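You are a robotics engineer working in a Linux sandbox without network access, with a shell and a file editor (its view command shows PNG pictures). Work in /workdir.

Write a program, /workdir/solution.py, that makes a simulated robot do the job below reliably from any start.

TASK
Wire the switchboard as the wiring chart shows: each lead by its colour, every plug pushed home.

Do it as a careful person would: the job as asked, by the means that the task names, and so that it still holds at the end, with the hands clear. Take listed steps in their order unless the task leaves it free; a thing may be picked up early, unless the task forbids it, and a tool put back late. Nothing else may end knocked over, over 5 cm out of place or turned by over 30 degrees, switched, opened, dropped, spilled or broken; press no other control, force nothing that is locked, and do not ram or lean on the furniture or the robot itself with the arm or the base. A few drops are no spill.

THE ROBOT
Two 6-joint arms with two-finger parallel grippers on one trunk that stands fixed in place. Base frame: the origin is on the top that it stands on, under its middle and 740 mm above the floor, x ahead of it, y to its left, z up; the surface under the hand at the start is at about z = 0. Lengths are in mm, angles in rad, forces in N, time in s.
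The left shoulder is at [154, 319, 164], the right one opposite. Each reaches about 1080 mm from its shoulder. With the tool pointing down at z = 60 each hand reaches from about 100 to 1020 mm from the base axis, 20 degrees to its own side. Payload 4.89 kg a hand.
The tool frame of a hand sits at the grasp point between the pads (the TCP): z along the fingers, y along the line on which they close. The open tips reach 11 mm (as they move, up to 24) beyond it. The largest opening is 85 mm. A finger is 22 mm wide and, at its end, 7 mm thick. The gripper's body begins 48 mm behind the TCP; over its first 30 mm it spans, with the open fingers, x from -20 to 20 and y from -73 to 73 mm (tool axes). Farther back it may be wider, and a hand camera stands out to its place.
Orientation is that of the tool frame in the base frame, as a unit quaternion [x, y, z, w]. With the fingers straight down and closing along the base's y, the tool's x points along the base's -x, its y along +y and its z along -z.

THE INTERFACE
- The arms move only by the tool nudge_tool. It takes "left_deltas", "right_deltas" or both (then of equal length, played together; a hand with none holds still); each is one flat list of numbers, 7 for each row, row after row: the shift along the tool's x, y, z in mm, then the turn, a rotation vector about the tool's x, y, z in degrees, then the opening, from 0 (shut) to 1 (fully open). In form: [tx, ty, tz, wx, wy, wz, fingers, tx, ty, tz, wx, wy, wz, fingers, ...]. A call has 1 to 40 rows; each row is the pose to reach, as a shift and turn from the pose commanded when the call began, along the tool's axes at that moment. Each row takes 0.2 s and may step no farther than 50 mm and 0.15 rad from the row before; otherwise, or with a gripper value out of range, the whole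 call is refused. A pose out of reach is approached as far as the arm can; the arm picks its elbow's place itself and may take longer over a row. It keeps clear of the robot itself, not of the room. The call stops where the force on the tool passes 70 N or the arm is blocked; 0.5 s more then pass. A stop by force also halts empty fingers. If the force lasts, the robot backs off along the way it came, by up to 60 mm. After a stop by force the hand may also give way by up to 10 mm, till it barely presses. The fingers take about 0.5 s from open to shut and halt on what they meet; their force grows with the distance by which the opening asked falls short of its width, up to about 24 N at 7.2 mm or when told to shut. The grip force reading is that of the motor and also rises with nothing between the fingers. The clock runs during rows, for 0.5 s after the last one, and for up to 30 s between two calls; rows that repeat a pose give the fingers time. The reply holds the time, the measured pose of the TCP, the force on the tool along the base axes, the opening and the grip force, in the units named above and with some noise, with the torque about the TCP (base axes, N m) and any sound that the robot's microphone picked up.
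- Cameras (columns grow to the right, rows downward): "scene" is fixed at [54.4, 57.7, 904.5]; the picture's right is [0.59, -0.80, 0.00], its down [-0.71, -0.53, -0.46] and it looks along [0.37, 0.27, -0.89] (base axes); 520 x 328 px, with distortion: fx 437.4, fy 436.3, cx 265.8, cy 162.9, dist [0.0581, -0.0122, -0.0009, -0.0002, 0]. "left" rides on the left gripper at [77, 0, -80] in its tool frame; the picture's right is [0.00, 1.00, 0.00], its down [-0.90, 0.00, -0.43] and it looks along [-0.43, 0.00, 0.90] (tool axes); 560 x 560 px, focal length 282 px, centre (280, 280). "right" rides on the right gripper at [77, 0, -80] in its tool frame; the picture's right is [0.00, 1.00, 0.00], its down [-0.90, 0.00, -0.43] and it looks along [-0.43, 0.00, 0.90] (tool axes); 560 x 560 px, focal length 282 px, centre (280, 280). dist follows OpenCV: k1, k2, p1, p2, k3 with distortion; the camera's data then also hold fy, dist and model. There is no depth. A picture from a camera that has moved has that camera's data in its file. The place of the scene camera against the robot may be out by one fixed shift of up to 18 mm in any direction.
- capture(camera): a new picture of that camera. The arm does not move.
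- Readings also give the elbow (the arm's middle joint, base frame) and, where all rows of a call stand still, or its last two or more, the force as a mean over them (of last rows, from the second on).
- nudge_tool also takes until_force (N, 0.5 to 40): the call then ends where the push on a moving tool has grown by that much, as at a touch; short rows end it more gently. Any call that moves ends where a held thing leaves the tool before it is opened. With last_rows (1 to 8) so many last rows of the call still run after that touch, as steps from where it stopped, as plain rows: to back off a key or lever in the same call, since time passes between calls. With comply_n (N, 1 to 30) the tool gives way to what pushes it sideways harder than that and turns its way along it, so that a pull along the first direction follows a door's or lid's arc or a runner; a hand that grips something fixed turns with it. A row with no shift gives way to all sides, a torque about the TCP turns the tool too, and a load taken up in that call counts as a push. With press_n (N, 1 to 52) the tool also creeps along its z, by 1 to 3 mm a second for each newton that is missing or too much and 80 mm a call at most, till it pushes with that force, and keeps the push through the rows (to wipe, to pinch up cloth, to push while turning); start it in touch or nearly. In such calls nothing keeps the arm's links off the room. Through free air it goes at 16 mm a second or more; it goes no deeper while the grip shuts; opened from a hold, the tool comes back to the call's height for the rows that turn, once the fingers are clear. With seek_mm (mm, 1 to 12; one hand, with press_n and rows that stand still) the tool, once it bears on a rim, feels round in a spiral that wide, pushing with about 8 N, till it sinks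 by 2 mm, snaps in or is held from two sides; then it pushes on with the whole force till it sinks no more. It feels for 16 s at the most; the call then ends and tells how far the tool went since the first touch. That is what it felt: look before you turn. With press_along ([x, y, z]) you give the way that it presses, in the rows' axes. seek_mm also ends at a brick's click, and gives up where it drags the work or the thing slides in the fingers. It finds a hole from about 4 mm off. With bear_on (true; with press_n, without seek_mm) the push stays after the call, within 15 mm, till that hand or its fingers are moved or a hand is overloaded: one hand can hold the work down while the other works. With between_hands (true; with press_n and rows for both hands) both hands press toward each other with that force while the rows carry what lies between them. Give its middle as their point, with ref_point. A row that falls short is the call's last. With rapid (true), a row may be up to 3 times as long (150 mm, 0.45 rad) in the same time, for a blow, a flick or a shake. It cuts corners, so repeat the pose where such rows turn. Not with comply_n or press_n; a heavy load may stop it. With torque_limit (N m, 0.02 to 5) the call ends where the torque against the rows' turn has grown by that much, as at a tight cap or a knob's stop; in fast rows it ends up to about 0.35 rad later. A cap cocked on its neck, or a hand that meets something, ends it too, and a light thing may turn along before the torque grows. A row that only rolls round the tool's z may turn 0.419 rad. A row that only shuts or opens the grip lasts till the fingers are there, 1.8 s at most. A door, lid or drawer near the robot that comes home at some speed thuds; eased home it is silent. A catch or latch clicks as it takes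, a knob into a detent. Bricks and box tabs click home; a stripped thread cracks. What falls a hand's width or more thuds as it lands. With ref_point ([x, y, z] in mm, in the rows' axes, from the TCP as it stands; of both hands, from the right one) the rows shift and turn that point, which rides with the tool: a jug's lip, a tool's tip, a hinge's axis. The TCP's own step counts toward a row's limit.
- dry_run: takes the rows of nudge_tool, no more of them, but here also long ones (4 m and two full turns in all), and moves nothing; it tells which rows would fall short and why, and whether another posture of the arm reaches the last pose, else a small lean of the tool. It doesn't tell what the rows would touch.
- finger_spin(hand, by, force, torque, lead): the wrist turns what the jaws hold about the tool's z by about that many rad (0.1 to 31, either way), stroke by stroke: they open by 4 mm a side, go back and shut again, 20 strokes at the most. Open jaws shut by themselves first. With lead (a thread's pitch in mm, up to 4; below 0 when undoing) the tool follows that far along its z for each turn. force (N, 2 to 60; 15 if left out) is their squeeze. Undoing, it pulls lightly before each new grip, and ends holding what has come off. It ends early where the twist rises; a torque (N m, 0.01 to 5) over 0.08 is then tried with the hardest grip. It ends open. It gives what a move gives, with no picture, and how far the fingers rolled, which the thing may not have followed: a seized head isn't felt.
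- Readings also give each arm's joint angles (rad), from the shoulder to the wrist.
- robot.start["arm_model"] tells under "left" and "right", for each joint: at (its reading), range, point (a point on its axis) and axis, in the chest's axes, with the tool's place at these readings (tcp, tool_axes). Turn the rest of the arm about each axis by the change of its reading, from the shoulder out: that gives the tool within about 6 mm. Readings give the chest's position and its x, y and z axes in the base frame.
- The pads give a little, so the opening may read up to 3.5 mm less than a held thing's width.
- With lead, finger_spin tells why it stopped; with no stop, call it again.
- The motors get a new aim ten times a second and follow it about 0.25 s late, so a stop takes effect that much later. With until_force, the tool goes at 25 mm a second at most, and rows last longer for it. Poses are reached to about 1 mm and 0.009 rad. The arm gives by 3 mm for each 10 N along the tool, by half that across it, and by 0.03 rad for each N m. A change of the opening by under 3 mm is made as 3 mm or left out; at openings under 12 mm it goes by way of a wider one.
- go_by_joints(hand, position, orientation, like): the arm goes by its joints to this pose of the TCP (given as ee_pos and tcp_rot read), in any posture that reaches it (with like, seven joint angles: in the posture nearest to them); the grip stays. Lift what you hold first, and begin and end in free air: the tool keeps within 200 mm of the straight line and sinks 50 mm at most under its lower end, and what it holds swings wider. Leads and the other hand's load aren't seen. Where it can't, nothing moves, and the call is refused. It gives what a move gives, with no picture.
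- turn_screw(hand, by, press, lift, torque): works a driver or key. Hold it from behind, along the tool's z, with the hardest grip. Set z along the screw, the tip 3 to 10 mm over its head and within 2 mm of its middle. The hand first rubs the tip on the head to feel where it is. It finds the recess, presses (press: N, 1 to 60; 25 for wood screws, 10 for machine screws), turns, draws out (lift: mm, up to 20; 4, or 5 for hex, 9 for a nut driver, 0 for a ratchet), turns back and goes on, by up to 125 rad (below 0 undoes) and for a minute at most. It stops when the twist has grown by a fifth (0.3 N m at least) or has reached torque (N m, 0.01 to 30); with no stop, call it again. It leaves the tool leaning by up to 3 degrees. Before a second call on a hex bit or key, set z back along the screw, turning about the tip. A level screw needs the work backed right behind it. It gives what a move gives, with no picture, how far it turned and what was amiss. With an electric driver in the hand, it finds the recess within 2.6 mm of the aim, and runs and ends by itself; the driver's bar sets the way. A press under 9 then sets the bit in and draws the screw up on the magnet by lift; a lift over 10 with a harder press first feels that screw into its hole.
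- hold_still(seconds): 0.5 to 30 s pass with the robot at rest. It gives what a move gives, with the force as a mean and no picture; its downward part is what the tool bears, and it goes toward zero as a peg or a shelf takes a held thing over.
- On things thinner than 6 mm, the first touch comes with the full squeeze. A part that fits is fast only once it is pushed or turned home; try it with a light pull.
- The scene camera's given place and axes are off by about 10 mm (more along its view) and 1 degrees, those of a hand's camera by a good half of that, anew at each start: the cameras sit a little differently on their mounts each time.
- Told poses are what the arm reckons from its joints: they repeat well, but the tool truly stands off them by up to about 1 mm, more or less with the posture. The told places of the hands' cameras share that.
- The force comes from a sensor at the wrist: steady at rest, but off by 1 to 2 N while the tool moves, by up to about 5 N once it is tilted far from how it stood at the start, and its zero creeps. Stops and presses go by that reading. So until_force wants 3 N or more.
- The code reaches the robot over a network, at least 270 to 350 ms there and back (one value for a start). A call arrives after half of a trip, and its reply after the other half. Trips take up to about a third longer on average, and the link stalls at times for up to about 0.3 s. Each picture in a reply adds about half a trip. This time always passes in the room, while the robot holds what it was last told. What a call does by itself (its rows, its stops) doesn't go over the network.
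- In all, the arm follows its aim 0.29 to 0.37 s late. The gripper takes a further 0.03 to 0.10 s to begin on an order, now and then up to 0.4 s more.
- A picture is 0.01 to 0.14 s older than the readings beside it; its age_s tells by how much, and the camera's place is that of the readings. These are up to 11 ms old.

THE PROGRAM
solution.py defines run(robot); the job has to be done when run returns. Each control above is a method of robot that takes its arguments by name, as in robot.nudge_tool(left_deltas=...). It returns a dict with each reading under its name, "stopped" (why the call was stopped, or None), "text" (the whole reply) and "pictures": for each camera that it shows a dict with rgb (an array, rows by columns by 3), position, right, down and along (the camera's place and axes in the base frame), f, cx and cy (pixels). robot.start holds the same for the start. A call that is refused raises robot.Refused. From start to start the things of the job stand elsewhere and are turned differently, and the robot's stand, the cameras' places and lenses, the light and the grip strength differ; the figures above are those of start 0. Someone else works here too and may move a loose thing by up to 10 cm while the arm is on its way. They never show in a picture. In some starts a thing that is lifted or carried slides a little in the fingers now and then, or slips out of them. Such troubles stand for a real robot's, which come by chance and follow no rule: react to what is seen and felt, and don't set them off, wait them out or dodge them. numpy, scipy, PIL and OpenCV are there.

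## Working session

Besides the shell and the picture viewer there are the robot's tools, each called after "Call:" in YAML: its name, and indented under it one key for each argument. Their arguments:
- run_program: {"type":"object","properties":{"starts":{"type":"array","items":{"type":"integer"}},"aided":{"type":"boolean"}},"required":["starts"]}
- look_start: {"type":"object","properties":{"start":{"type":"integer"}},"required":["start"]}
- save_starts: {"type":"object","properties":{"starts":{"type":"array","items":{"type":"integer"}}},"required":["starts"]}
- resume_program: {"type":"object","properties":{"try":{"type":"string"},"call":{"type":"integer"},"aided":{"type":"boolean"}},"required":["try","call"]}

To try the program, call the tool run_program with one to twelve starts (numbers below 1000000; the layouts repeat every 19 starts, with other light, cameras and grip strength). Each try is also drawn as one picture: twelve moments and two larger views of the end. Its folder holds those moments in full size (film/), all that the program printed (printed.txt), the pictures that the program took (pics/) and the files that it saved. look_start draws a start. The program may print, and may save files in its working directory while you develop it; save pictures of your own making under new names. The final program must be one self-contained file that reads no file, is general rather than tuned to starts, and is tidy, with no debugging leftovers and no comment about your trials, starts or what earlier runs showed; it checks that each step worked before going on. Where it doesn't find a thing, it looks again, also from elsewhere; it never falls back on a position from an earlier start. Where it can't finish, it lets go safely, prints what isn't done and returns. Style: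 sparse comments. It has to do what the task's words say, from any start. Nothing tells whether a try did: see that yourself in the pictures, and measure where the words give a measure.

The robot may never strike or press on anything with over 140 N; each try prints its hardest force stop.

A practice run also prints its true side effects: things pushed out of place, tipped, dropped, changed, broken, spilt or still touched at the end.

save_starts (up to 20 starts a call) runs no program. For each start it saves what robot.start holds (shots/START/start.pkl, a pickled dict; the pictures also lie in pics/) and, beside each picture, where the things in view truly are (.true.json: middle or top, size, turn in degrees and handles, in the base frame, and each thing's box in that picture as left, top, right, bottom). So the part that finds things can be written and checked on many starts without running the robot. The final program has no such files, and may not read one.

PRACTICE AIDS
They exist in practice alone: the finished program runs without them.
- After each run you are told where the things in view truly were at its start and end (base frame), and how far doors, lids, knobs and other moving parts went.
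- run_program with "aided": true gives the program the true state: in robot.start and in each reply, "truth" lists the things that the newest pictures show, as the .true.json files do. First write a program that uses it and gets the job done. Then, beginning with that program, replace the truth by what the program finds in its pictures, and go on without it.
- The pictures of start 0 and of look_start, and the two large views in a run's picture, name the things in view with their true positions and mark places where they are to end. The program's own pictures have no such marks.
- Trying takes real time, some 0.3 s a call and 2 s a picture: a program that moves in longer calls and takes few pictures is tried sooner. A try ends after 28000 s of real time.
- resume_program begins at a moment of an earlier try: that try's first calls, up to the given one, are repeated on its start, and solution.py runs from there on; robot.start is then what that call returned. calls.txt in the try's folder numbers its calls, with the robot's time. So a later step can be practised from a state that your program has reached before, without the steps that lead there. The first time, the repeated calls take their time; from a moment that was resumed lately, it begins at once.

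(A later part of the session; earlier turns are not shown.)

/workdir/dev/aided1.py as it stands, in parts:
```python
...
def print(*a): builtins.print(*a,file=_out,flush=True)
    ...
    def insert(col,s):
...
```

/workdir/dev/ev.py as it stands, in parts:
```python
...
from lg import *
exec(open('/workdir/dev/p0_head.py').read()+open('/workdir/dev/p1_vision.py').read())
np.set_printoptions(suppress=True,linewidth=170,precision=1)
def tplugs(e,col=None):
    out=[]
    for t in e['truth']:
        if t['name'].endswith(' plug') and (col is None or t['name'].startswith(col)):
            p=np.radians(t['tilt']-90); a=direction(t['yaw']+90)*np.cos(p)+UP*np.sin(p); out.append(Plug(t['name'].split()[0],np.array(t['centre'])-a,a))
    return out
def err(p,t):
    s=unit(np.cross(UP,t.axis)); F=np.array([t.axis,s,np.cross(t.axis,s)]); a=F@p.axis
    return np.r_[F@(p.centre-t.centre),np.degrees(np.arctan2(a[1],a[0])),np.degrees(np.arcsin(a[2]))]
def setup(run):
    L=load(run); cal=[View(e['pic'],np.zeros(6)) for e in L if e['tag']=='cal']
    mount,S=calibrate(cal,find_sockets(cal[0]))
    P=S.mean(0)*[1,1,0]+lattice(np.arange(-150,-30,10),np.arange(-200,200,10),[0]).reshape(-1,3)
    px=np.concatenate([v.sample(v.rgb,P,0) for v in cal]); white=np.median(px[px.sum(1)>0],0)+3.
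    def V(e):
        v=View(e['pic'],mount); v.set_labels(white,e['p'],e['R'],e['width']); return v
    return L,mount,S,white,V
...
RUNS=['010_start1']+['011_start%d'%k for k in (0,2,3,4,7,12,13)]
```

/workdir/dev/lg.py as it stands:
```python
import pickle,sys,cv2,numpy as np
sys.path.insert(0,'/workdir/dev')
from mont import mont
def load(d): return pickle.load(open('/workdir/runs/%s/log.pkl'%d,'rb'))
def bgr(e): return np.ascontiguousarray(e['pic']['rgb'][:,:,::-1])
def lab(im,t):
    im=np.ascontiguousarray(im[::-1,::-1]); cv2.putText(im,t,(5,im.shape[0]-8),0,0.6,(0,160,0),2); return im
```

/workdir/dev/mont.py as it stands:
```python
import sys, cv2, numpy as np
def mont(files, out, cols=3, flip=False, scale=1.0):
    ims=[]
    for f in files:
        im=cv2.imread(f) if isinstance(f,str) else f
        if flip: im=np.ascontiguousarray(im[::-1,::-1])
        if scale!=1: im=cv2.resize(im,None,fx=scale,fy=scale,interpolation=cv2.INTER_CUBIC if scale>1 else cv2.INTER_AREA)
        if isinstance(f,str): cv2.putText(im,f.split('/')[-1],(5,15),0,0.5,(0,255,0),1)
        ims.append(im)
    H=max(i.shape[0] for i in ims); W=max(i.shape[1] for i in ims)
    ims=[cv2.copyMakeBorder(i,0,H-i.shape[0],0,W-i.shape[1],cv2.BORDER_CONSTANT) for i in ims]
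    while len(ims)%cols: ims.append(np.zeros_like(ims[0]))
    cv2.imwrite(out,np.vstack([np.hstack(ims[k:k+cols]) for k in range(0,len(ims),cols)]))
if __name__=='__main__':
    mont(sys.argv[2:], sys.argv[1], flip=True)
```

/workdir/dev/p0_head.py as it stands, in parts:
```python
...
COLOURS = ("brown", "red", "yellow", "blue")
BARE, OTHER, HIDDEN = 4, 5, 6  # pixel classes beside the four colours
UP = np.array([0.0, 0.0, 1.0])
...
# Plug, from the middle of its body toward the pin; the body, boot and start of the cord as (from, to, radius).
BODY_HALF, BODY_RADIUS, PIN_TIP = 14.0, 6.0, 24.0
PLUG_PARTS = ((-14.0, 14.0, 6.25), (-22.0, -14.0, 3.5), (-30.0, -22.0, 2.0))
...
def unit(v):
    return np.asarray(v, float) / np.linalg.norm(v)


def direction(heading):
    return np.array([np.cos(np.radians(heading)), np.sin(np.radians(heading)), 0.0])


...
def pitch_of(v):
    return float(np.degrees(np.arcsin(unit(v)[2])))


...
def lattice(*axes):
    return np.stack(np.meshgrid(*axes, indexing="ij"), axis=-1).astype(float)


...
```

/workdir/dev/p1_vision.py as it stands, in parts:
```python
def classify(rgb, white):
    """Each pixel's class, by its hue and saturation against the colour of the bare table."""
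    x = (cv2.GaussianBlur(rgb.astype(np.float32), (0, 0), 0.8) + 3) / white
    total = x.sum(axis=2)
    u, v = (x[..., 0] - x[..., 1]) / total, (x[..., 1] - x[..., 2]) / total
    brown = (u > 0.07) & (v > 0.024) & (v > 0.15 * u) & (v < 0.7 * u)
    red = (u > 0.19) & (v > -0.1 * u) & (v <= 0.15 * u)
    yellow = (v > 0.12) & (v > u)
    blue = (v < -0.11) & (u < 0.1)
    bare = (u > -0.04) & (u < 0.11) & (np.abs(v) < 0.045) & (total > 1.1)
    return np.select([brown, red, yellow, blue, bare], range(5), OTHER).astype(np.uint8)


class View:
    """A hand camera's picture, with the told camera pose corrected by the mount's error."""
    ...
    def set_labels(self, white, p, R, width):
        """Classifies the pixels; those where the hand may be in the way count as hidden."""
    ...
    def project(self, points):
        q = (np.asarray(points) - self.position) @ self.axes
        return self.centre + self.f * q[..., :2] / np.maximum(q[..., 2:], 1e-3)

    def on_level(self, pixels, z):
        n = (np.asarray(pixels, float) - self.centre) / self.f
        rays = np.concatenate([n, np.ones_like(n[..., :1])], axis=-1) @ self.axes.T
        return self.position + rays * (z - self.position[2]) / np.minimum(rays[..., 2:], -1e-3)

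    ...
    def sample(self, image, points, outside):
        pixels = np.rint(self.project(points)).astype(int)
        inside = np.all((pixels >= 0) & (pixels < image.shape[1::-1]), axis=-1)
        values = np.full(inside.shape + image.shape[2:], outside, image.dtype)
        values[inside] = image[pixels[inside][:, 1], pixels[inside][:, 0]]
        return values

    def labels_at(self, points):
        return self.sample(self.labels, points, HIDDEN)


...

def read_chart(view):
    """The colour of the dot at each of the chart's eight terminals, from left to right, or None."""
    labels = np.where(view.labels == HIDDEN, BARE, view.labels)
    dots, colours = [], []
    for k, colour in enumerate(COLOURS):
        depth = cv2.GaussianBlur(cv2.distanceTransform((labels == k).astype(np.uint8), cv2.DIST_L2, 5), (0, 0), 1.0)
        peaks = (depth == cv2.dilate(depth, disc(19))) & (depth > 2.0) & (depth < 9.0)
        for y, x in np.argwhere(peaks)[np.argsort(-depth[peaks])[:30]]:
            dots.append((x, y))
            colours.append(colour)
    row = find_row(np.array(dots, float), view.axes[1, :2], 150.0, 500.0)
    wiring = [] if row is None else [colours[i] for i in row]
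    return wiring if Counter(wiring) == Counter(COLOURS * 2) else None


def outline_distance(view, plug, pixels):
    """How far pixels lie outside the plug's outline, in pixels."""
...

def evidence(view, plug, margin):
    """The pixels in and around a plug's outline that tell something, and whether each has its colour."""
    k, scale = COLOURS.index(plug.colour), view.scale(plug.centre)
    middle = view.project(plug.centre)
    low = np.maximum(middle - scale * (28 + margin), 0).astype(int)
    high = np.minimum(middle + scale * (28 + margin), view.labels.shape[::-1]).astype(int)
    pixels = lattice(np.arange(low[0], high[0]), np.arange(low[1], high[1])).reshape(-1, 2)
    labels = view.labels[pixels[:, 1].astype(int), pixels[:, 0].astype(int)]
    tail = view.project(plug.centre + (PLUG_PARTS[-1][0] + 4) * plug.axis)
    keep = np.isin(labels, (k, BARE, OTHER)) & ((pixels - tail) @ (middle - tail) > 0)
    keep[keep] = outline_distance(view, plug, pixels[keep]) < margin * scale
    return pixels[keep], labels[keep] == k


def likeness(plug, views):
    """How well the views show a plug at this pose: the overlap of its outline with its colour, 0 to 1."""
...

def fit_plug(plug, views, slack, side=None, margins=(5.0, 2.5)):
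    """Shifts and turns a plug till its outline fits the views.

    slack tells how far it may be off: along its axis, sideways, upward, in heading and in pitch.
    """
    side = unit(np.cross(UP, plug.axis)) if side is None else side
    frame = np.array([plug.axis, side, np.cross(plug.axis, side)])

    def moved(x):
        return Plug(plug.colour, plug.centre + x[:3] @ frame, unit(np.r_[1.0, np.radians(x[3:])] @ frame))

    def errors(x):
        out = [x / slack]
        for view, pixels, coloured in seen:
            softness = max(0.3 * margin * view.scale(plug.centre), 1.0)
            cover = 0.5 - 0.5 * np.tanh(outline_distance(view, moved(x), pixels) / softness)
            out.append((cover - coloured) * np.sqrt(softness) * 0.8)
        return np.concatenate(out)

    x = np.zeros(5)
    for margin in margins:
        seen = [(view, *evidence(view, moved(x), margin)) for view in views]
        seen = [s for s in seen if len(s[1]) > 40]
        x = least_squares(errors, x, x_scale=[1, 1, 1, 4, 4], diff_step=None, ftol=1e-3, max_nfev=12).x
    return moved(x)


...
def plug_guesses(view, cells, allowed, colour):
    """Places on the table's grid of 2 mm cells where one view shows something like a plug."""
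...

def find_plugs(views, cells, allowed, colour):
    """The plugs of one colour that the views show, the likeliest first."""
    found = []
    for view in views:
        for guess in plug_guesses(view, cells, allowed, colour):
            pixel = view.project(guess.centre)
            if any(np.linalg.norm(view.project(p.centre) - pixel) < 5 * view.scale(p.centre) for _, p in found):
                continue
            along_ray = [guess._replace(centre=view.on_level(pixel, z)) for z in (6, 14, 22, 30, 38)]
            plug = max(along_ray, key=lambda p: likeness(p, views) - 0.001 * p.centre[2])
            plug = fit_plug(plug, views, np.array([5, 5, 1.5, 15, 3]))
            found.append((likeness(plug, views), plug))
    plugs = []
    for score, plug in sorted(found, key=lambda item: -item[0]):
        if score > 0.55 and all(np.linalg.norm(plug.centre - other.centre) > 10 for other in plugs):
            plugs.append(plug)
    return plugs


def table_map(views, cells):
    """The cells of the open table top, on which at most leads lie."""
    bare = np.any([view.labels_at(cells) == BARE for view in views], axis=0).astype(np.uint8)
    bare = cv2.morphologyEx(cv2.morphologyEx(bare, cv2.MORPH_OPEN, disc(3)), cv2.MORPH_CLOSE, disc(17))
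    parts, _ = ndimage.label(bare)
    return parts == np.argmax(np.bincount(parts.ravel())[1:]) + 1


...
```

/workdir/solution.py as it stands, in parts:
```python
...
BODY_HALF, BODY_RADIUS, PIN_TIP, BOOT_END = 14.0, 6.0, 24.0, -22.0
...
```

View /workdir/v/m.png

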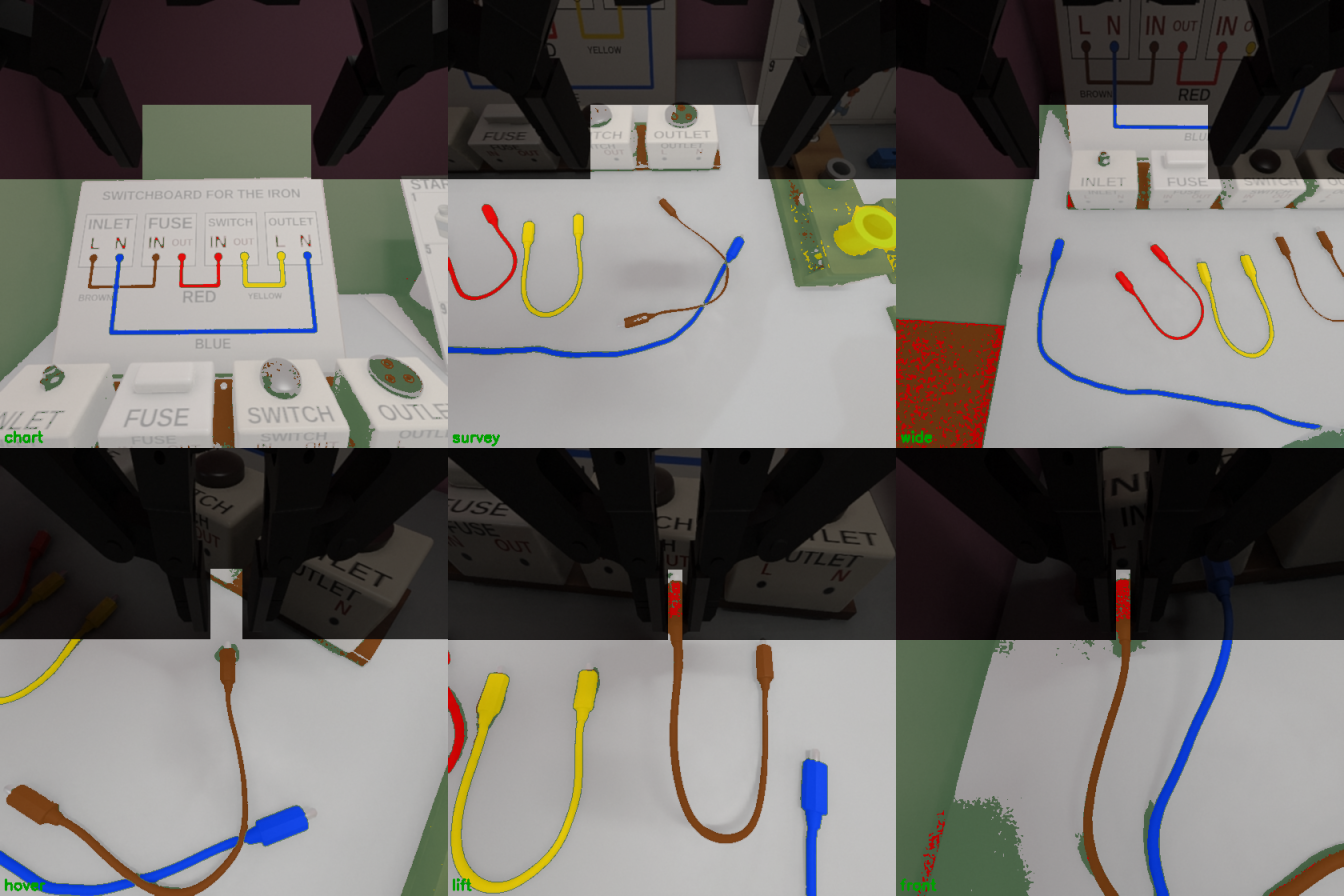

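```bash
cd /workdir && python3 - <<'E'
s=open('dev/ev.py').read()
a=s.index("    P=S.mean(0)"); b=s.index("    def V(e)")
s=s[:a]+"    white=table_white(cal,S)\n"+s[b:]
open('dev/ev.py','w').write(s)
s=open('dev/p1_vision.py').read()
s=s.replace('''def read_chart(view):''','''def table_white(views, sockets):
    """The colour of the table in front of the sockets, where it is not in shadow."""
    back = np.cross(UP, unit(sockets[0] - sockets[-1]))
    points = np.concatenate([(np.linspace(sockets[0], sockets[-1], 40) + d * back) * [1, 1, 0]
                             for d in range(30, 250, 10)])
    pixels = np.concatenate([view.sample(view.rgb, points, 0) for view in views]) + 3.0
    pixels = pixels[pixels.min(axis=1) > 20]
    return np.median(pixels[pixels.sum(axis=1) >= np.median(pixels.sum(axis=1))], axis=0)


def read_chart(view):''')
open('dev/p1_vision.py','w').write(s)
E
cat > /tmp/a.py <<'E'
exec(open('dev/ev.py').read())
np.set_printoptions(precision=2)
rng=np.random.default_rng(0)
D={c:[] for c in COLOURS+('table',)}
for run in RUNS:
    L,mount,S,white,V=setup(run)
    for e in L:
        if e['tag'] not in('lift','front','survey','hover','grasp'): continue
        v=View(e['pic'],mount); x=(cv2.GaussianBlur(v.rgb.astype(np.float32),(0,0),0.8)+3)/white; t=x.sum(2); F=np.dstack([(x[...,0]-x[...,1])/t,(x[...,1]-x[...,2])/t,t])
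        v.set_labels(white,e['p'],e['R'],e['width'])
        for p in tplugs(e):
            P=p.centre+np.outer(rng.uniform(-10,8,10),p.axis)+rng.uniform(-1.5,1.5,(10,3)); P=P[v.labels_at(P)!=HIDDEN]
            D[p.colour].append(v.sample(F,P,0))
        P=np.c_[rng.uniform(200,415,600),rng.uniform(0,555,600),np.zeros(600)]; P=P[np.isin(v.labels_at(P),(BARE,OTHER))]; D['table'].append(v.sample(F,P,0))
for c in D:
    X=np.concatenate(D[c]); print(c)
    for lo,hi in ((0,.4),(.4,.7),(.7,1.),(1.,1.5),(1.5,2.2),(2.2,9)):
        x=X[(X[:,2]>lo)&(X[:,2]<=hi)]
        if len(x)>15: print('  ',lo,hi,len(x),'u',np.percentile(x[:,0],[2,10,50,90,98]),'v',np.round(np.percentile(x[:,1],[2,10,50,90,98]),3))
E
python3 /tmp/a.py
```

```text
brown
   0 0.4 539 u [0.18 0.22 0.28 0.35 0.42] v [-0.01  0.01  0.04  0.08  0.1 ]
   0.4 0.7 584 u [0.12 0.2  0.26 0.3  0.32] v [-0.    0.03  0.08  0.11  0.13]
   0.7 1.0 590 u [0.16 0.18 0.22 0.25 0.26] v [0.04 0.06 0.08 0.11 0.12]
   1.0 1.5 2230 u [0.11 0.15 0.2  0.23 0.24] v [0.03 0.04 0.08 0.1  0.11]
   1.5 2.2 1987 u [0.08 0.09 0.15 0.19 0.21] v [0.02 0.03 0.05 0.08 0.09]
   2.2 9 605 u [0.05 0.06 0.07 0.1  0.12] v [0.01 0.01 0.02 0.04 0.04]
red
   0 0.4 91 u [0.37 0.42 0.5  0.65 0.7 ] v [-0.03 -0.02  0.01  0.03  0.04]
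   0.4 0.7 266 u [0.34 0.38 0.49 0.63 0.68] v [-0.03 -0.02 -0.    0.03  0.04]
   0.7 1.0 459 u [0.44 0.48 0.53 0.57 0.61] v [-0.01  0.01  0.02  0.03  0.03]
   1.0 1.5 1410 u [0.41 0.45 0.51 0.55 0.58] v [0.   0.01 0.02 0.03 0.03]
   1.5 2.2 2991 u [0.32 0.35 0.44 0.52 0.54] v [0.   0.01 0.01 0.02 0.03]
   2.2 9 294 u [0.22 0.25 0.3  0.34 0.36] v [-0.    0.    0.01  0.01  0.01]
yellow
   0.4 0.7 195 u [0.15 0.17 0.19 0.24 0.26] v [0.17 0.19 0.24 0.29 0.35]
   0.7 1.0 140 u [0.14 0.15 0.18 0.19 0.21] v [0.17 0.2  0.25 0.33 0.35]
   1.0 1.5 343 u [0.12 0.13 0.17 0.21 0.23] v [0.24 0.25 0.28 0.35 0.38]
   1.5 2.2 312 u [0.09 0.1  0.12 0.15 0.17] v [0.26 0.28 0.32 0.37 0.39]
   2.2 9 5118 u [0.01 0.03 0.08 0.1  0.11] v [0.14 0.2  0.29 0.35 0.36]
blue
   0 0.4 183 u [-0.1  -0.07  0.03  0.09  0.11] v [-0.42 -0.35 -0.28 -0.19 -0.1 ]
   0.4 0.7 301 u [-0.12 -0.07  0.02  0.05  0.08] v [-0.36 -0.32 -0.25 -0.2  -0.16]
   0.7 1.0 364 u [-0.1  -0.07 -0.05 -0.    0.02] v [-0.3  -0.28 -0.26 -0.23 -0.18]
   1.0 1.5 964 u [-0.08 -0.08 -0.06 -0.05 -0.03] v [-0.3  -0.28 -0.26 -0.24 -0.24]
   1.5 2.2 2150 u [-0.12 -0.11 -0.1  -0.08 -0.06] v [-0.31 -0.3  -0.29 -0.27 -0.23]
   2.2 9 1461 u [-0.11 -0.1  -0.09 -0.06 -0.04] v [-0.29 -0.28 -0.24 -0.19 -0.14]
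table
   0 0.4 24 u [0.06 0.09 0.12 0.17 0.3 ] v [-0.3  -0.21 -0.04 -0.01  0.  ]
   0.4 0.7 358 u [0.03 0.06 0.1  0.15 0.21] v [-0.08 -0.05 -0.02  0.01  0.08]
   0.7 1.0 3977 u [0.01 0.04 0.08 0.11 0.13] v [-0.06 -0.03 -0.01  0.01  0.02]
   1.0 1.5 16641 u [0.   0.02 0.04 0.07 0.09] v [-0.04 -0.02 -0.01  0.    0.01]
   1.5 2.2 39842 u [-0.    0.01  0.02  0.03  0.05] v [-0.02 -0.01 -0.    0.    0.01]
   2.2 9 125140 u [-0.01 -0.    0.    0.01  0.02] v [-0.01 -0.01 -0.    0.    0.01]
```

```bash
cd /workdir && python3 - <<'E'
s=open('dev/p1_vision.py').read()
a=s.index("    brown = (u > 0.07)"); b=s.index("    return np.select(")
s=s[:a]+'''    brown = (u > 0.05) & (v > 0.018) & (v > 0.15 * u) & (v < 0.7 * u)
    brown |= (total < 0.8) & (u > 0.19) & (u < 0.37) & (v > 0) & (v < 0.7 * u)  # shadows are reddish
    red = (u > 0.19) & (v > -0.1 * u) & (v <= 0.15 * u)
    yellow = (v > 0.12) & (v > 0.9 * u)
    blue = (v < -0.11) & (u < 0.12)
    bare = (u > -0.04) & (u < 0.11) & (np.abs(v) < 0.045) & (total > 0.9)
'''+s[b:]
open('dev/p1_vision.py','w').write(s)
E
cat > /tmp/a.py <<'E'
exec(open('dev/ev.py').read())
from multiprocessing import Pool
def one(run):
    L,mount,S,white,V=setup(run); out=[]; E=[]; T=[]
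    cells=lattice(np.arange(60,450,2),np.arange(-120,620,2),[0])[:,:,0]
    wide=[V(e) for e in L if e['tag'] in('wide','survey')][:5]
    table=table_map(wide,cells)&(cells[...,0]<S[:,0].mean()-8)
    allowed=table&(cells[...,0]<412)
    i=0
    while i<len(L)-2:
        if L[i]['tag']!='survey': i+=1; continue
        es=L[i:i+3]; t0=time.time(); views=[V(e) for e in es]
        for col in COLOURS:
            tr=[]
            for e in es:
                for p in tplugs(e,col):
                    if all(np.linalg.norm(p.centre-q.centre)>6 for q in tr): tr.append(p)
            f=[p for p in find_plugs(views,cells,allowed,col) if np.linalg.norm(p.centre-S+[14,0,0],axis=1).min()>10]
            tr=[p for p in tr if p.centre[0]<410]
            for t in tr:
                m=[p for p in f if np.linalg.norm(p.centre-t.centre)<9 and p.axis@t.axis>0.8]
                if not m: out.append('%s %d MISS %s %s %.0f lik %.2f'%(run,i,col,t.centre,pitch_of(t.axis),likeness(t,views)))
                else: E.append(np.r_[err(m[0],t),likeness(m[0],views),COLOURS.index(col)]); f=[p for p in f if p is not m[0]]
            for p in f: out.append('%s %d FALSE %s %s lik %.2f'%(run,i,col,p.centre,likeness(p,views)))
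        T.append(time.time()-t0); i+=3
    cv2.imwrite('v/t_%s.png'%run,(table*255).astype(np.uint8)[::-1,::-1])
    return out,E,T
if __name__=='__main__':
    R=Pool(4).map(one,RUNS)
    for o,_,_ in R: print('\n'.join(o[:8]),end='\n' if o else '')
    E=np.array(sum((e for _,e,_ in R),[])); np.set_printoptions(precision=2); print(len(E),'time',np.mean(sum((t for _,_,t in R),[])))
    for k in range(4): e=E[E[:,6]==k]; print(COLOURS[k],'mean',e.mean(0)[:6],'sd',e.std(0)[:5],'max',np.abs(e).max(0)[:5],e[:,5].min().round(2))
E
nproc; OMP_NUM_THREADS=1 python3 /tmp/a.py
```

```text
2
010_start1 59 FALSE brown [193.1  40.8   5.8] lik 0.64
010_start1 103 FALSE brown [392.7 460.2  40.1] lik 0.61
010_start1 103 FALSE blue [402.1 410.2  37.9] lik 0.63
011_start0 48 FALSE yellow [404.   99.9  37.7] lik 0.69
011_start0 59 FALSE yellow [402.6  99.8  37.8] lik 0.66
011_start0 70 FALSE yellow [402.8 100.1  37.8] lik 0.68
011_start0 70 FALSE yellow [405.2 170.2  36.3] lik 0.65
011_start0 81 FALSE red [404.2 290.3  36.4] lik 0.65
011_start0 81 FALSE yellow [403.5  99.9  37.8] lik 0.67
011_start0 114 FALSE brown [406.2 340.7  37.7] lik 0.67
011_start0 114 FALSE yellow [404.6  99.3  35.6] lik 0.66
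011_start2 40 FALSE yellow [404.3  99.8  38.4] lik 0.67
011_start2 40 FALSE blue [289.3 517.7   6.5] lik 0.55
011_start2 51 FALSE yellow [400.2  99.8  38.9] lik 0.62
011_start2 62 FALSE yellow [403.6 100.   38.7] lik 0.69
011_start2 73 FALSE yellow [403.4  99.7  38.6] lik 0.66
011_start2 98 FALSE yellow [400.3  99.8  38.9] lik 0.62
011_start2 131 FALSE brown [402.4 339.9  34.9] lik 0.58
011_start2 131 FALSE red [403.7 289.3  34.7] lik 0.62
011_start3 29 MISS brown [202.4  35.8   7. ] 0 lik 0.86
011_start3 29 FALSE brown [201.8  35.9   4.7] lik 0.82
011_start3 51 FALSE yellow [402.4  98.6  39.1] lik 0.57
011_start3 84 MISS brown [202.4  35.8   7. ] 0 lik 0.84
011_start3 84 FALSE brown [201.9  35.6   5.1] lik 0.80
011_start4 10 FALSE red [368.2 393.8   5.4] lik 0.69
011_start7 18 FALSE brown [229.5 130.1   8.8] lik 0.63
011_start7 21 FALSE brown [229.4 129.5   8.7] lik 0.64
011_start7 32 FALSE brown [229.2 129.3   8.1] lik 0.63
011_start7 32 FALSE yellow [404.7 102.   39.2] lik 0.67
011_start7 43 FALSE brown [229.5 129.5   8.3] lik 0.63
011_start7 43 FALSE yellow [404.5 101.9  39. ] lik 0.66
011_start7 54 FALSE brown [229.4 129.8   8.8] lik 0.63
011_start7 54 FALSE yellow [400.9 101.8  39.7] lik 0.62
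011_start12 32 FALSE yellow [357.3 220.7   4. ] lik 0.62
011_start12 65 FALSE red [400.2 291.7  34.5] lik 0.57
011_start12 87 FALSE brown [313.9 445.4  19.4] lik 0.59
011_start12 87 MISS blue [301.7 205.    7.1] -3 lik 0.66
011_start12 87 FALSE blue [301.7 207.8   7.3] lik 0.93
011_start13 48 FALSE yellow [401.4  99.2  38.5] lik 0.61
011_start13 59 MISS red [365.1 415.3   6. ] 0 lik 0.87
011_start13 59 FALSE red [361.4 416.    5.9] lik 0.79
011_start13 70 FALSE yellow [400.3 168.9  36.4] lik 0.56
011_start13 103 FALSE yellow [404.3 168.7  38. ] lik 0.63
011_start13 110 FALSE yellow [403.3  99.3  38.4] lik 0.65
011_start13 110 FALSE yellow [400.2 168.9  36.1] lik 0.57
011_start13 117 FALSE yellow [404.  168.7  36.9] lik 0.60
493 time 6.325751345567029
brown mean [-0.22 -0.07 -0.49 -0.15  1.17  0.89] sd [0.94 0.81 1.14 1.35 2.69] max [ 2.44  3.47  6.71 13.22 15.67] 0.79
red mean [ 0.24  0.38 -0.51  0.14  0.1   0.94] sd [0.97 0.93 0.69 0.57 0.58] max [2.27 1.66 1.81 1.38 1.67] 0.92
yellow mean [ 0.77  0.31 -0.63 -0.02  0.35  0.92] sd [0.6  1.14 0.6  0.56 0.45] max [1.74 2.06 1.97 1.21 1.56] 0.82
blue mean [ 0.81  0.16 -0.8  -0.25 -0.43  0.94] sd [0.65 1.07 0.65 0.96 0.55] max [2.   2.21 2.06 1.85 1.63] 0.91
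```

```bash
cd /workdir && python3 - <<'E'
s=open('dev/p1_vision.py').read()
a=s.index("def find_plugs("); b=s.index("def table_map(")
s=s[:a]+'''def find_plugs(views, cells, allowed, colour, seated):
    """The loose plugs of one colour that the views show, the likeliest first."""
    found, explained = [], list(seated)
    for view in views:
        for guess in plug_guesses(view, cells, allowed, colour):
            pixel = view.project(guess.centre)
            if any(outline_distance(view, plug, pixel[None])[0] < 0 for plug in explained):
                continue
            options = [Plug(colour, view.on_level(pixel, z), way * guess.axis)
                       for z in (6, 13, 21, 30, 40) for way in (1, -1)]
            plug = max(options, key=lambda p: likeness(p, views) - 0.001 * p.centre[2])
            plug = fit_plug(plug, views, np.array([5, 5, 2, 15, 5]))
            plug = max(plug, plug._replace(axis=-plug.axis), key=lambda p: likeness(p, views))
            found.append((likeness(plug, views), plug))
            if found[-1][0] > 0.75:
                explained.append(plug)
    plugs = []
    for score, plug in sorted(found, key=lambda item: -item[0]):
        if score > 0.7 and all(np.linalg.norm(plug.centre - other.centre) > 11 for other in plugs + seated):
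            plugs.append(plug)
    return plugs[:2 - len(seated)]


def plug_in_socket(views, colour, socket, inward):
    """The plug that sticks in a socket, or None, and how far it stands out from home."""
    home = Plug(colour, socket - BODY_HALF * inward, inward)
    options = [home._replace(centre=home.centre - out * inward) for out in (0, 4, 8)]
    plug = max(options, key=lambda p: likeness(p, views))
    if likeness(plug, views) < 0.4:
        return None, None
    plug = fit_plug(plug, views, np.array([4, 0.3, 0.1, 1, 0.3]), margins=(3.0,))
    return (plug, (home.centre - plug.centre) @ inward) if likeness(plug, views) > 0.6 else (None, None)


'''+s[b:]
open('dev/p1_vision.py','w').write(s)
s=open('/tmp/a.py').read()
s=s.replace("            f=[p for p in find_plugs(views,cells,allowed,col) if np.linalg.norm(p.centre-S+[14,0,0],axis=1).min()>10]\n","""            seated=[]
            for k in range(8):
                if WIRE[k]!=col: continue
                p,o=plug_in_socket(views,col,S[k],direction(0)); t=[t for t in tr if np.linalg.norm(t.centre-S[k]+[14,0,0])<10]
                if (p is None)!=(not t): out.append('%s %d SEAT %d %s %s %s'%(run,i,k,o,[t.centre for t in t],[round(likeness(t,views),2) for t in t]))
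                elif t: H.append((k,o-(416-t[0].centre[0]),likeness(p,views),416-t[0].centre[0],o))
                if p: seated.append(p)
            f=find_plugs(views,cells,allowed,col,seated)
""").replace("T=[]\n","T=[]; H=[]\n").replace("return out,E,T","H=np.array(H); out.append(run+' home err by socket '+' '.join('%d:%.1f±%.1f(%.2f)'%(k,H[H[:,0]==k,1].mean(),H[H[:,0]==k,1].std(),H[H[:,0]==k,2].min()) for k in range(8) if (H[:,0]==k).any())); return out,E,T").replace("def one(","WIRE=['brown', 'blue', 'brown', 'red', 'red', 'yellow', 'yellow', 'blue']\ndef one(").replace("allowed=table&(cells[...,0]<412)","allowed=table").replace("Pool(4)","Pool(2)")
open('/tmp/a.py','w').write(s); open('dev/ev_find.py','w').write(s)
E
OMP_NUM_THREADS=1 python3 /tmp/a.py; python3 -c "
import sys; sys.path.insert(0,'dev')
from mont import mont; import glob,cv2
mont([cv2.imread(f) for f in sorted(glob.glob('v/t_*.png'))],'v/m.png',cols=4,scale=0.8)"
```

```text
010_start1 home err by socket 0:-2.6±0.1(0.80) 1:-0.9±0.0(0.87) 3:-2.6±0.0(0.89) 4:-1.6±0.1(0.89) 5:-1.9±0.1(0.84) 6:-1.9±0.1(0.86)
011_start0 home err by socket 0:-1.4±0.2(0.80) 1:-0.0±0.1(0.90) 2:-1.2±0.4(0.71) 3:-0.6±0.2(0.95) 4:-0.6±0.2(0.91) 5:-1.0±0.1(0.85) 6:-0.9±0.1(0.85) 7:-0.1±0.0(0.92)
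011_start2 home err by socket 0:-3.0±0.1(0.78) 1:-0.2±0.1(0.88) 2:-2.6±0.1(0.74) 3:-1.2±0.2(0.91) 4:-1.3±0.2(0.88) 5:-1.6±0.1(0.86) 6:-1.7±0.1(0.85) 7:-0.9±0.0(0.89)
011_start3 home err by socket 0:-3.4±0.3(0.77) 1:-0.5±0.2(0.87) 2:-3.6±0.5(0.75) 3:-1.7±0.1(0.93) 4:-1.6±0.1(0.86) 5:-2.4±0.1(0.84) 6:-1.9±0.1(0.85) 7:-0.7±0.0(0.90)
011_start4 home err by socket 0:-2.7±0.1(0.80) 1:-0.6±0.1(0.87) 2:-1.9±0.0(0.76) 3:-1.9±0.1(0.91) 4:-1.8±0.1(0.87) 5:-2.1±0.2(0.84) 6:-2.0±0.2(0.86) 7:-1.0±0.0(0.90)
011_start7 home err by socket 0:-3.0±0.2(0.79) 1:-0.7±0.3(0.82) 2:-1.8±0.2(0.74) 3:-1.6±0.1(0.89) 4:-2.0±0.1(0.89) 5:-2.0±0.1(0.84) 6:-2.1±0.1(0.83) 7:-0.9±0.0(0.87)
011_start12 87 MISS blue [301.7 205.    7.1] -3 lik 0.66
011_start12 87 FALSE blue [301.7 207.8   7.3] lik 0.93
011_start12 home err by socket 0:-2.1±0.0(0.82) 1:-0.6±0.0(0.90) 3:-1.4±0.2(0.93) 4:-1.4±0.1(0.91) 5:-1.9±0.1(0.84) 6:-1.9±0.1(0.86)
011_start13 home err by socket 0:-1.6±0.1(0.82) 1:-0.1±0.1(0.89) 2:-1.3±0.3(0.75) 3:-1.0±0.3(0.92) 4:-1.3±0.2(0.92) 5:-1.5±0.1(0.83) 6:-1.6±0.2(0.86) 7:-0.6±0.0(0.90)
496 time 2.9654848238434455
brown mean [-0.17 -0.09 -0.51 -0.32  1.52  0.9 ] sd [0.94 0.79 1.14 1.21 3.68] max [ 2.18  2.96  5.66  9.4  14.46] 0.79
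red mean [ 0.13  0.37 -0.51  0.2  -0.11  0.94] sd [1.11 0.94 0.71 0.72 1.41] max [3.52 1.73 1.89 2.82 7.32] 0.8
yellow mean [ 0.78  0.3  -0.64 -0.02  0.41  0.92] sd [0.62 1.14 0.62 0.57 0.65] max [2.01 2.07 2.2  1.44 2.36] 0.81
blue mean [ 0.82  0.16 -0.82 -0.31 -0.61  0.94] sd [0.65 1.08 0.68 1.08 0.83] max [2.01 2.22 2.15 2.11 2.61] 0.91
```

```bash
cd /workdir && cat > /tmp/b.py <<'E'
exec(open('dev/ev.py').read())
np.set_printoptions(precision=2)
res={c:[] for c in COLOURS}; ims=[]
for run in RUNS:
    L,mount,S,white,V=setup(run)
    for e in L:
        if e['tag']!='hover': continue
        v=V(e); t=min(tplugs(e),key=lambda p:np.linalg.norm(p.centre-e['p']))
        if abs(t.centre[2]-6)>1.1 or abs(pitch_of(t.axis))>1: continue
        p=fit_plug(t._replace(centre=np.r_[t.centre[:2],6.]),[v],np.array([3,3,.01,10,.01]))
        PLUG_PARTS=((-14.0, 14.0, 6.25), (-22.0, -14.0, 3.5), (-30.0, -22.0, 2.0))
        px,col=evidence(v,p,3)
        def f(x):
            global PLUG_PARTS
            PLUG_PARTS=((x[0],x[1],x[2]),(x[3],x[0],x[4]),(-30,x[3],x[5]))
            return 0.5-0.5*np.tanh(outline_distance(v,p,px))-col
        x=least_squares(f,[-14,14,6.25,-22,3.5,2]).x; res[t.colour].append(np.r_[x,err(p,t)[0]])
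        PLUG_PARTS=((-14.0, 14.0, 6.25), (-22.0, -14.0, 3.5), (-30.0, -22.0, 2.0))
for c in res: print(c,len(res[c]),np.median(res[c],0),np.std(res[c],0))
L,mount,S,white,V=setup('011_start13')
for i,e in enumerate(L):
    if e['tag'] in('down','lift','front','home','after') and (38<i<48 or 125<i<134):
        im=bgr(e)[230:430,220:340]; ims.append(lab(cv2.resize((np.clip(im*1.6,0,255)).astype(np.uint8),None,fx=2,fy=2,interpolation=cv2.INTER_CUBIC),e['tag']))
mont(ims,'v/m.png',cols=5)
E
python3 /tmp/b.py
```

```text
brown 25 [-13.42  13.59   6.41 -21.24   3.42   2.25   0.27] [0.45 0.29 0.26 0.75 0.28 0.17 0.83]
red 16 [-13.87  13.87   6.35 -21.31   3.46   2.27   0.74] [0.25 0.16 0.1  0.52 0.2  0.16 0.91]
yellow 16 [-13.73  13.74   6.58 -21.39   3.54   2.29   0.59] [0.35 0.22 0.15 0.47 0.09 0.13 0.71]
blue 17 [-13.49  13.63   6.59 -20.81   3.72   2.48   0.61] [0.47 0.32 0.21 0.44 0.2  0.24 0.57]
```

View /workdir/v/m.png

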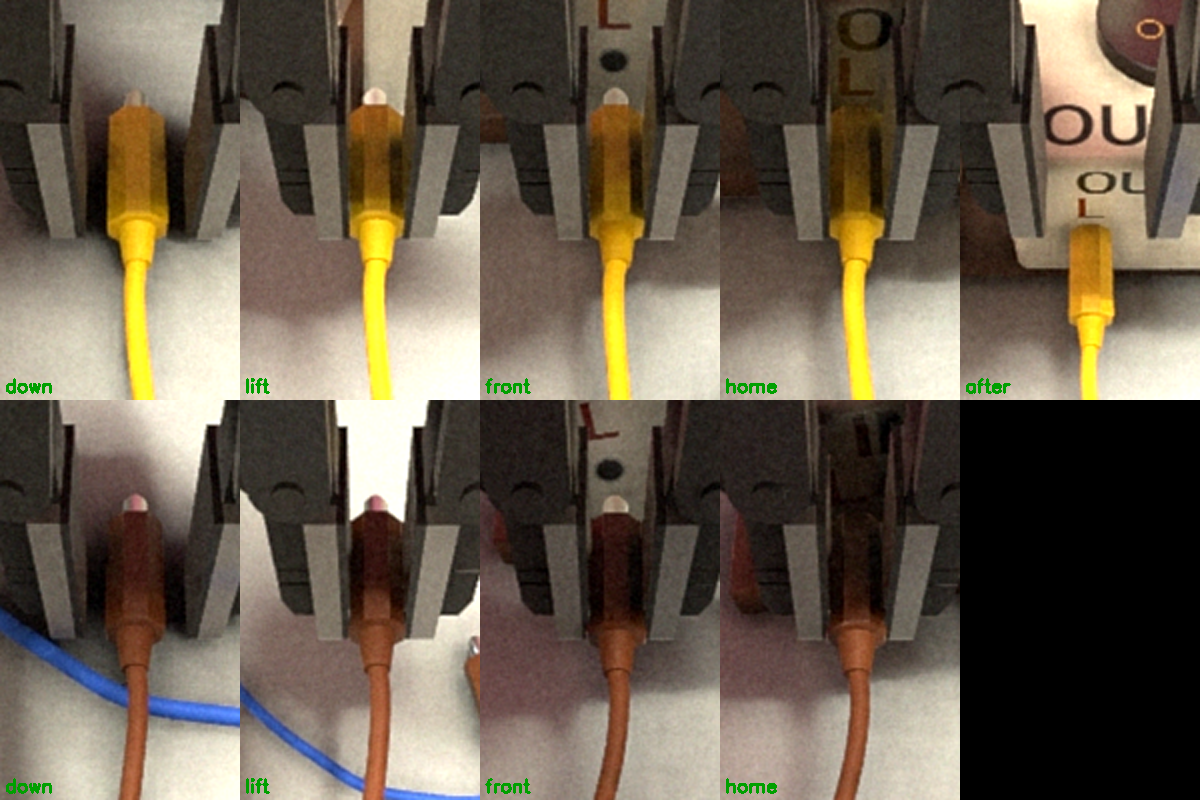

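```bash
cd /workdir && python3 - <<'E'
s=open('dev/p0_head.py').read()
s=s.replace("14.0, 6.0, 24.0","13.7, 6.2, 23.7").replace("((-14.0, 14.0, 6.25), (-22.0, -14.0, 3.5), (-30.0, -22.0, 2.0))","((-13.7, 13.7, 6.4), (-21.3, -13.7, 3.5), (-30.0, -21.3, 2.3))")
open('dev/p0_head.py','w').write(s)
s=open('dev/p1_vision.py').read()
s=s.replace("def evidence(view, plug, margin):","def evidence(view, plug, margin, rear_only=False):")
s=s.replace("    keep[keep] = outline","    if rear_only:\n        keep &= (pixels - middle) @ (middle - tail) < 0\n    keep[keep] = outline")
s=s.replace("margins=(5.0, 2.5)):","margins=(5.0, 2.5), rear_only=False):").replace("evidence(view, moved(x), margin))","evidence(view, moved(x), margin, rear_only))")
s=s.replace("np.array([4, 0.3, 0.1, 1, 0.3]), margins=(3.0,))","np.array([4, 0.5, 0.02, 2, 0.05]), rear_only=True)").replace("diff_step=None, ","")
open('dev/p1_vision.py','w').write(s)
s=open('dev/ev.py').read().replace("np.array(t['centre'])-a,a","np.array(t['centre'])-0.4*a,a"); open('dev/ev.py','w').write(s)
E
cat > /tmp/b.py <<'E'
exec(open('dev/ev.py').read())
np.set_printoptions(precision=2)
from collections import defaultdict
res=defaultdict(list)
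WIRE=['brown', 'blue', 'brown', 'red', 'red', 'yellow', 'yellow', 'blue']
for run in RUNS:
    L,mount,S,white,V=setup(run); sv=[]
    for i,e in enumerate(L):
        if e['tag']=='survey':
            sv=(sv+[e])[-3:]
            if L[i-2]['tag']=='survey' and L[i-1]['tag']=='survey' and i>len(L)-25:
                views=[V(x) for x in sv]
                for k in range(8):
                    p,o=plug_in_socket(views,WIRE[k],S[k],direction(0)); t=[t for x in sv for t in tplugs(x) if np.linalg.norm(t.centre-S[k]+[14,0,0])<10]
                    if t and p: res['seat '+WIRE[k]].append([o-(416.6-t[0].centre[0]),likeness(p,views)])
            continue
        if e['tag'] not in('hover','lift','front','after'): continue
        v=V(e); t=min(tplugs(e),key=lambda p:np.linalg.norm(p.centre-e['p']-e['R'][:,2]*19)); R=e['R']
        if e['tag']=='after':
            k=np.linalg.norm(S-t.centre,axis=1).argmin(); p,o=plug_in_socket([v],WIRE[k],S[k],direction(0))
            if p and t.centre[0]>405: res['after '+WIRE[k]].append([o-(416.6-t.centre[0]),likeness(p,[v])])
            continue
        if e['tag']=='hover':
            views=[V(x) for x in sv]+[v]; g=t._replace(centre=t.centre+[1,1,0]); p=fit_plug(g,views,np.array([5,5,2,15,5])); held=p
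            x=err(p,t); res['hover '+t.colour].append(np.r_[x,likeness(p,[v])])
            if abs(x[4])>4 or abs(x[2])>2: print(run,i,'hover',t.colour,t.centre,round(pitch_of(t.axis)),x)
            continue
        if e['width']<10: continue
        for name,d,ro in (('0',[0,0,0],False),('0r',[0,0,0],True),('x3',[3,0,0],False),('z3',[0,0,3],False)):
            p=fit_plug(t._replace(centre=t.centre+R@d),[v],np.array([1.5,.5,1.5,1,4]),side=unit(R[:,1]-t.axis*(R[:,1]@t.axis)),rear_only=ro)
            res[e['tag']+name+(' brown' if t.colour=='brown' and name=='0' else '')].append(np.r_[err(p,t),(R.T@(p.centre+24*p.axis-t.centre-24*t.axis))[2],likeness(p,[v])])
for c in sorted(res): x=np.array(res[c]); print(c,len(x),np.median(x,0),'sd',np.std(x,0),'minlik',x[:,-1].min().round(2))
E
python3 /tmp/b.py
```

```text
011_start0 95 hover brown [228.96  93.6    7.  ] 0 [-0.2  -0.44  0.4   0.24  4.99]
011_start3 76 hover blue [374.6  498.99   7.  ] 0 [ 1.36 -0.38 -2.07  0.13 -0.48]
011_start7 79 hover brown [245.7  139.73   7.01] -2 [-0.3   0.64  1.41 -1.79 -5.18]
011_start13 21 hover brown [309.97 155.6    7.  ] 0 [-1.78 -0.19  0.75 -0.35  4.19]
after blue 14 [-0.45  0.93] sd [0.57 0.02] minlik 0.88
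after brown 15 [-0.74  0.85] sd [0.31 0.03] minlik 0.8
after red 16 [-0.33  0.96] sd [0.41 0.01] minlik 0.95
after yellow 16 [0.69 0.89] sd [0.36 0.01] minlik 0.87
front0 48 [-0.89 -0.01  0.15 -0.18  0.3  -0.16  0.98] sd [0.81 0.72 0.68 1.05 1.9  1.36 0.04] minlik 0.77
front0 brown 15 [-0.53  0.02  0.29 -0.17  0.42 -0.4   0.95] sd [0.51 0.55 0.61 0.84 0.97 0.73 0.03] minlik 0.9
front0r 63 [-0.89  0.07 -0.17 -0.01 -0.62  0.6   0.96] sd [0.91 0.55 0.55 0.98 1.11 0.51 0.04] minlik 0.76
frontx3 63 [-1.94 -0.01  1.25 -0.17 -0.94 -0.79  0.97] sd [0.87 0.68 0.71 1.03 1.95 1.29 0.04] minlik 0.77
frontz3 63 [ 0.27  0.06 -1.14 -0.21  2.15  0.39  0.97] sd [0.83 0.69 0.76 0.99 1.69 1.3  0.04] minlik 0.77
hover blue 18 [ 0.2   0.16 -0.79  0.13  0.13  0.93] sd [0.66 0.93 0.68 0.51 0.79 0.01] minlik 0.9
hover brown 36 [-0.2  -0.05 -0.29  0.06  0.85  0.92] sd [0.91 0.88 0.82 1.   2.15 0.13] minlik 0.11
hover red 16 [ 0.4   0.68 -0.95  0.09 -0.15  0.96] sd [0.93 0.93 0.68 0.67 0.79 0.01] minlik 0.94
hover yellow 16 [ 0.24  0.51 -0.63 -0.11  0.35  0.95] sd [0.66 1.1  0.58 0.8  1.21 0.02] minlik 0.9
lift0 48 [-0.03  0.1  -0.59 -0.1  -2.6   1.62  0.97] sd [0.78 0.78 0.46 1.25 2.12 1.21 0.03] minlik 0.84
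lift0 brown 32 [ 0.61  0.1  -0.46 -0.24 -3.18  2.07  0.97] sd [0.68 0.72 0.51 0.76 2.36 1.09 0.09] minlik 0.51
lift0r 80 [ 0.48  0.16 -0.16 -0.1  -1.43  0.71  0.95] sd [0.81 0.54 0.45 0.91 1.35 0.53 0.06] minlik 0.52
liftx3 80 [-0.87  0.11  0.52 -0.18 -3.77  1.11  0.97] sd [0.8  0.76 0.49 1.14 2.17 1.14 0.06] minlik 0.55
liftz3 80 [ 1.53  0.06 -2.15 -0.2  -0.53  2.4   0.97] sd [0.85 0.77 0.55 1.03 2.13 1.22 0.06] minlik 0.59
seat blue 28 [-0.04  0.89] sd [0.59 0.02] minlik 0.83
seat brown 33 [-0.67  0.79] sd [1.58 0.03] minlik 0.68
seat red 44 [-1.21  0.92] sd [0.61 0.02] minlik 0.88
seat yellow 44 [-0.71  0.86] sd [0.54 0.01] minlik 0.83
```

```bash
cd /workdir && python3 -c "
import sys; sys.path.insert(0,'dev')
from mont import mont; import glob,cv2,numpy as np
fs=sorted(glob.glob('v/t_*.png'))
mont([cv2.copyMakeBorder(cv2.imread(f),2,2,2,2,cv2.BORDER_CONSTANT,value=(0,0,255)) for f in fs],'v/m.png',cols=4,scale=0.8)
for f in fs:
    t=cv2.imread(f,0)[::-1,::-1]>0; ys=[-120+2*np.flatnonzero(t[i]).max() for i in range(70,170) if t[i].any()]; yr=[-120+2*np.flatnonzero(t[i]).min() for i in range(110,170)]
    print(f,np.percentile(ys,[10,50,90]),np.percentile(yr,[10,50,90]))
"
```

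```text
v/t_010_start1.png [566. 566. 566.] [-66. -64. -64.]
v/t_011_start0.png [564. 566. 566.] [-66. -66. -66.]
v/t_011_start12.png [566. 566. 566.] [-64. -64. -64.]
v/t_011_start13.png [564. 564. 566.] [-68. -66. -66.]
v/t_011_start2.png [564.  564.  564.2] [-66. -66. -66.]
v/t_011_start3.png [564. 564. 564.] [-68. -68. -68.]
v/t_011_start4.png [566. 566. 568.] [-66. -66. -66.]
v/t_011_start7.png [564. 566. 566.] [-66. -64. -64.]
```

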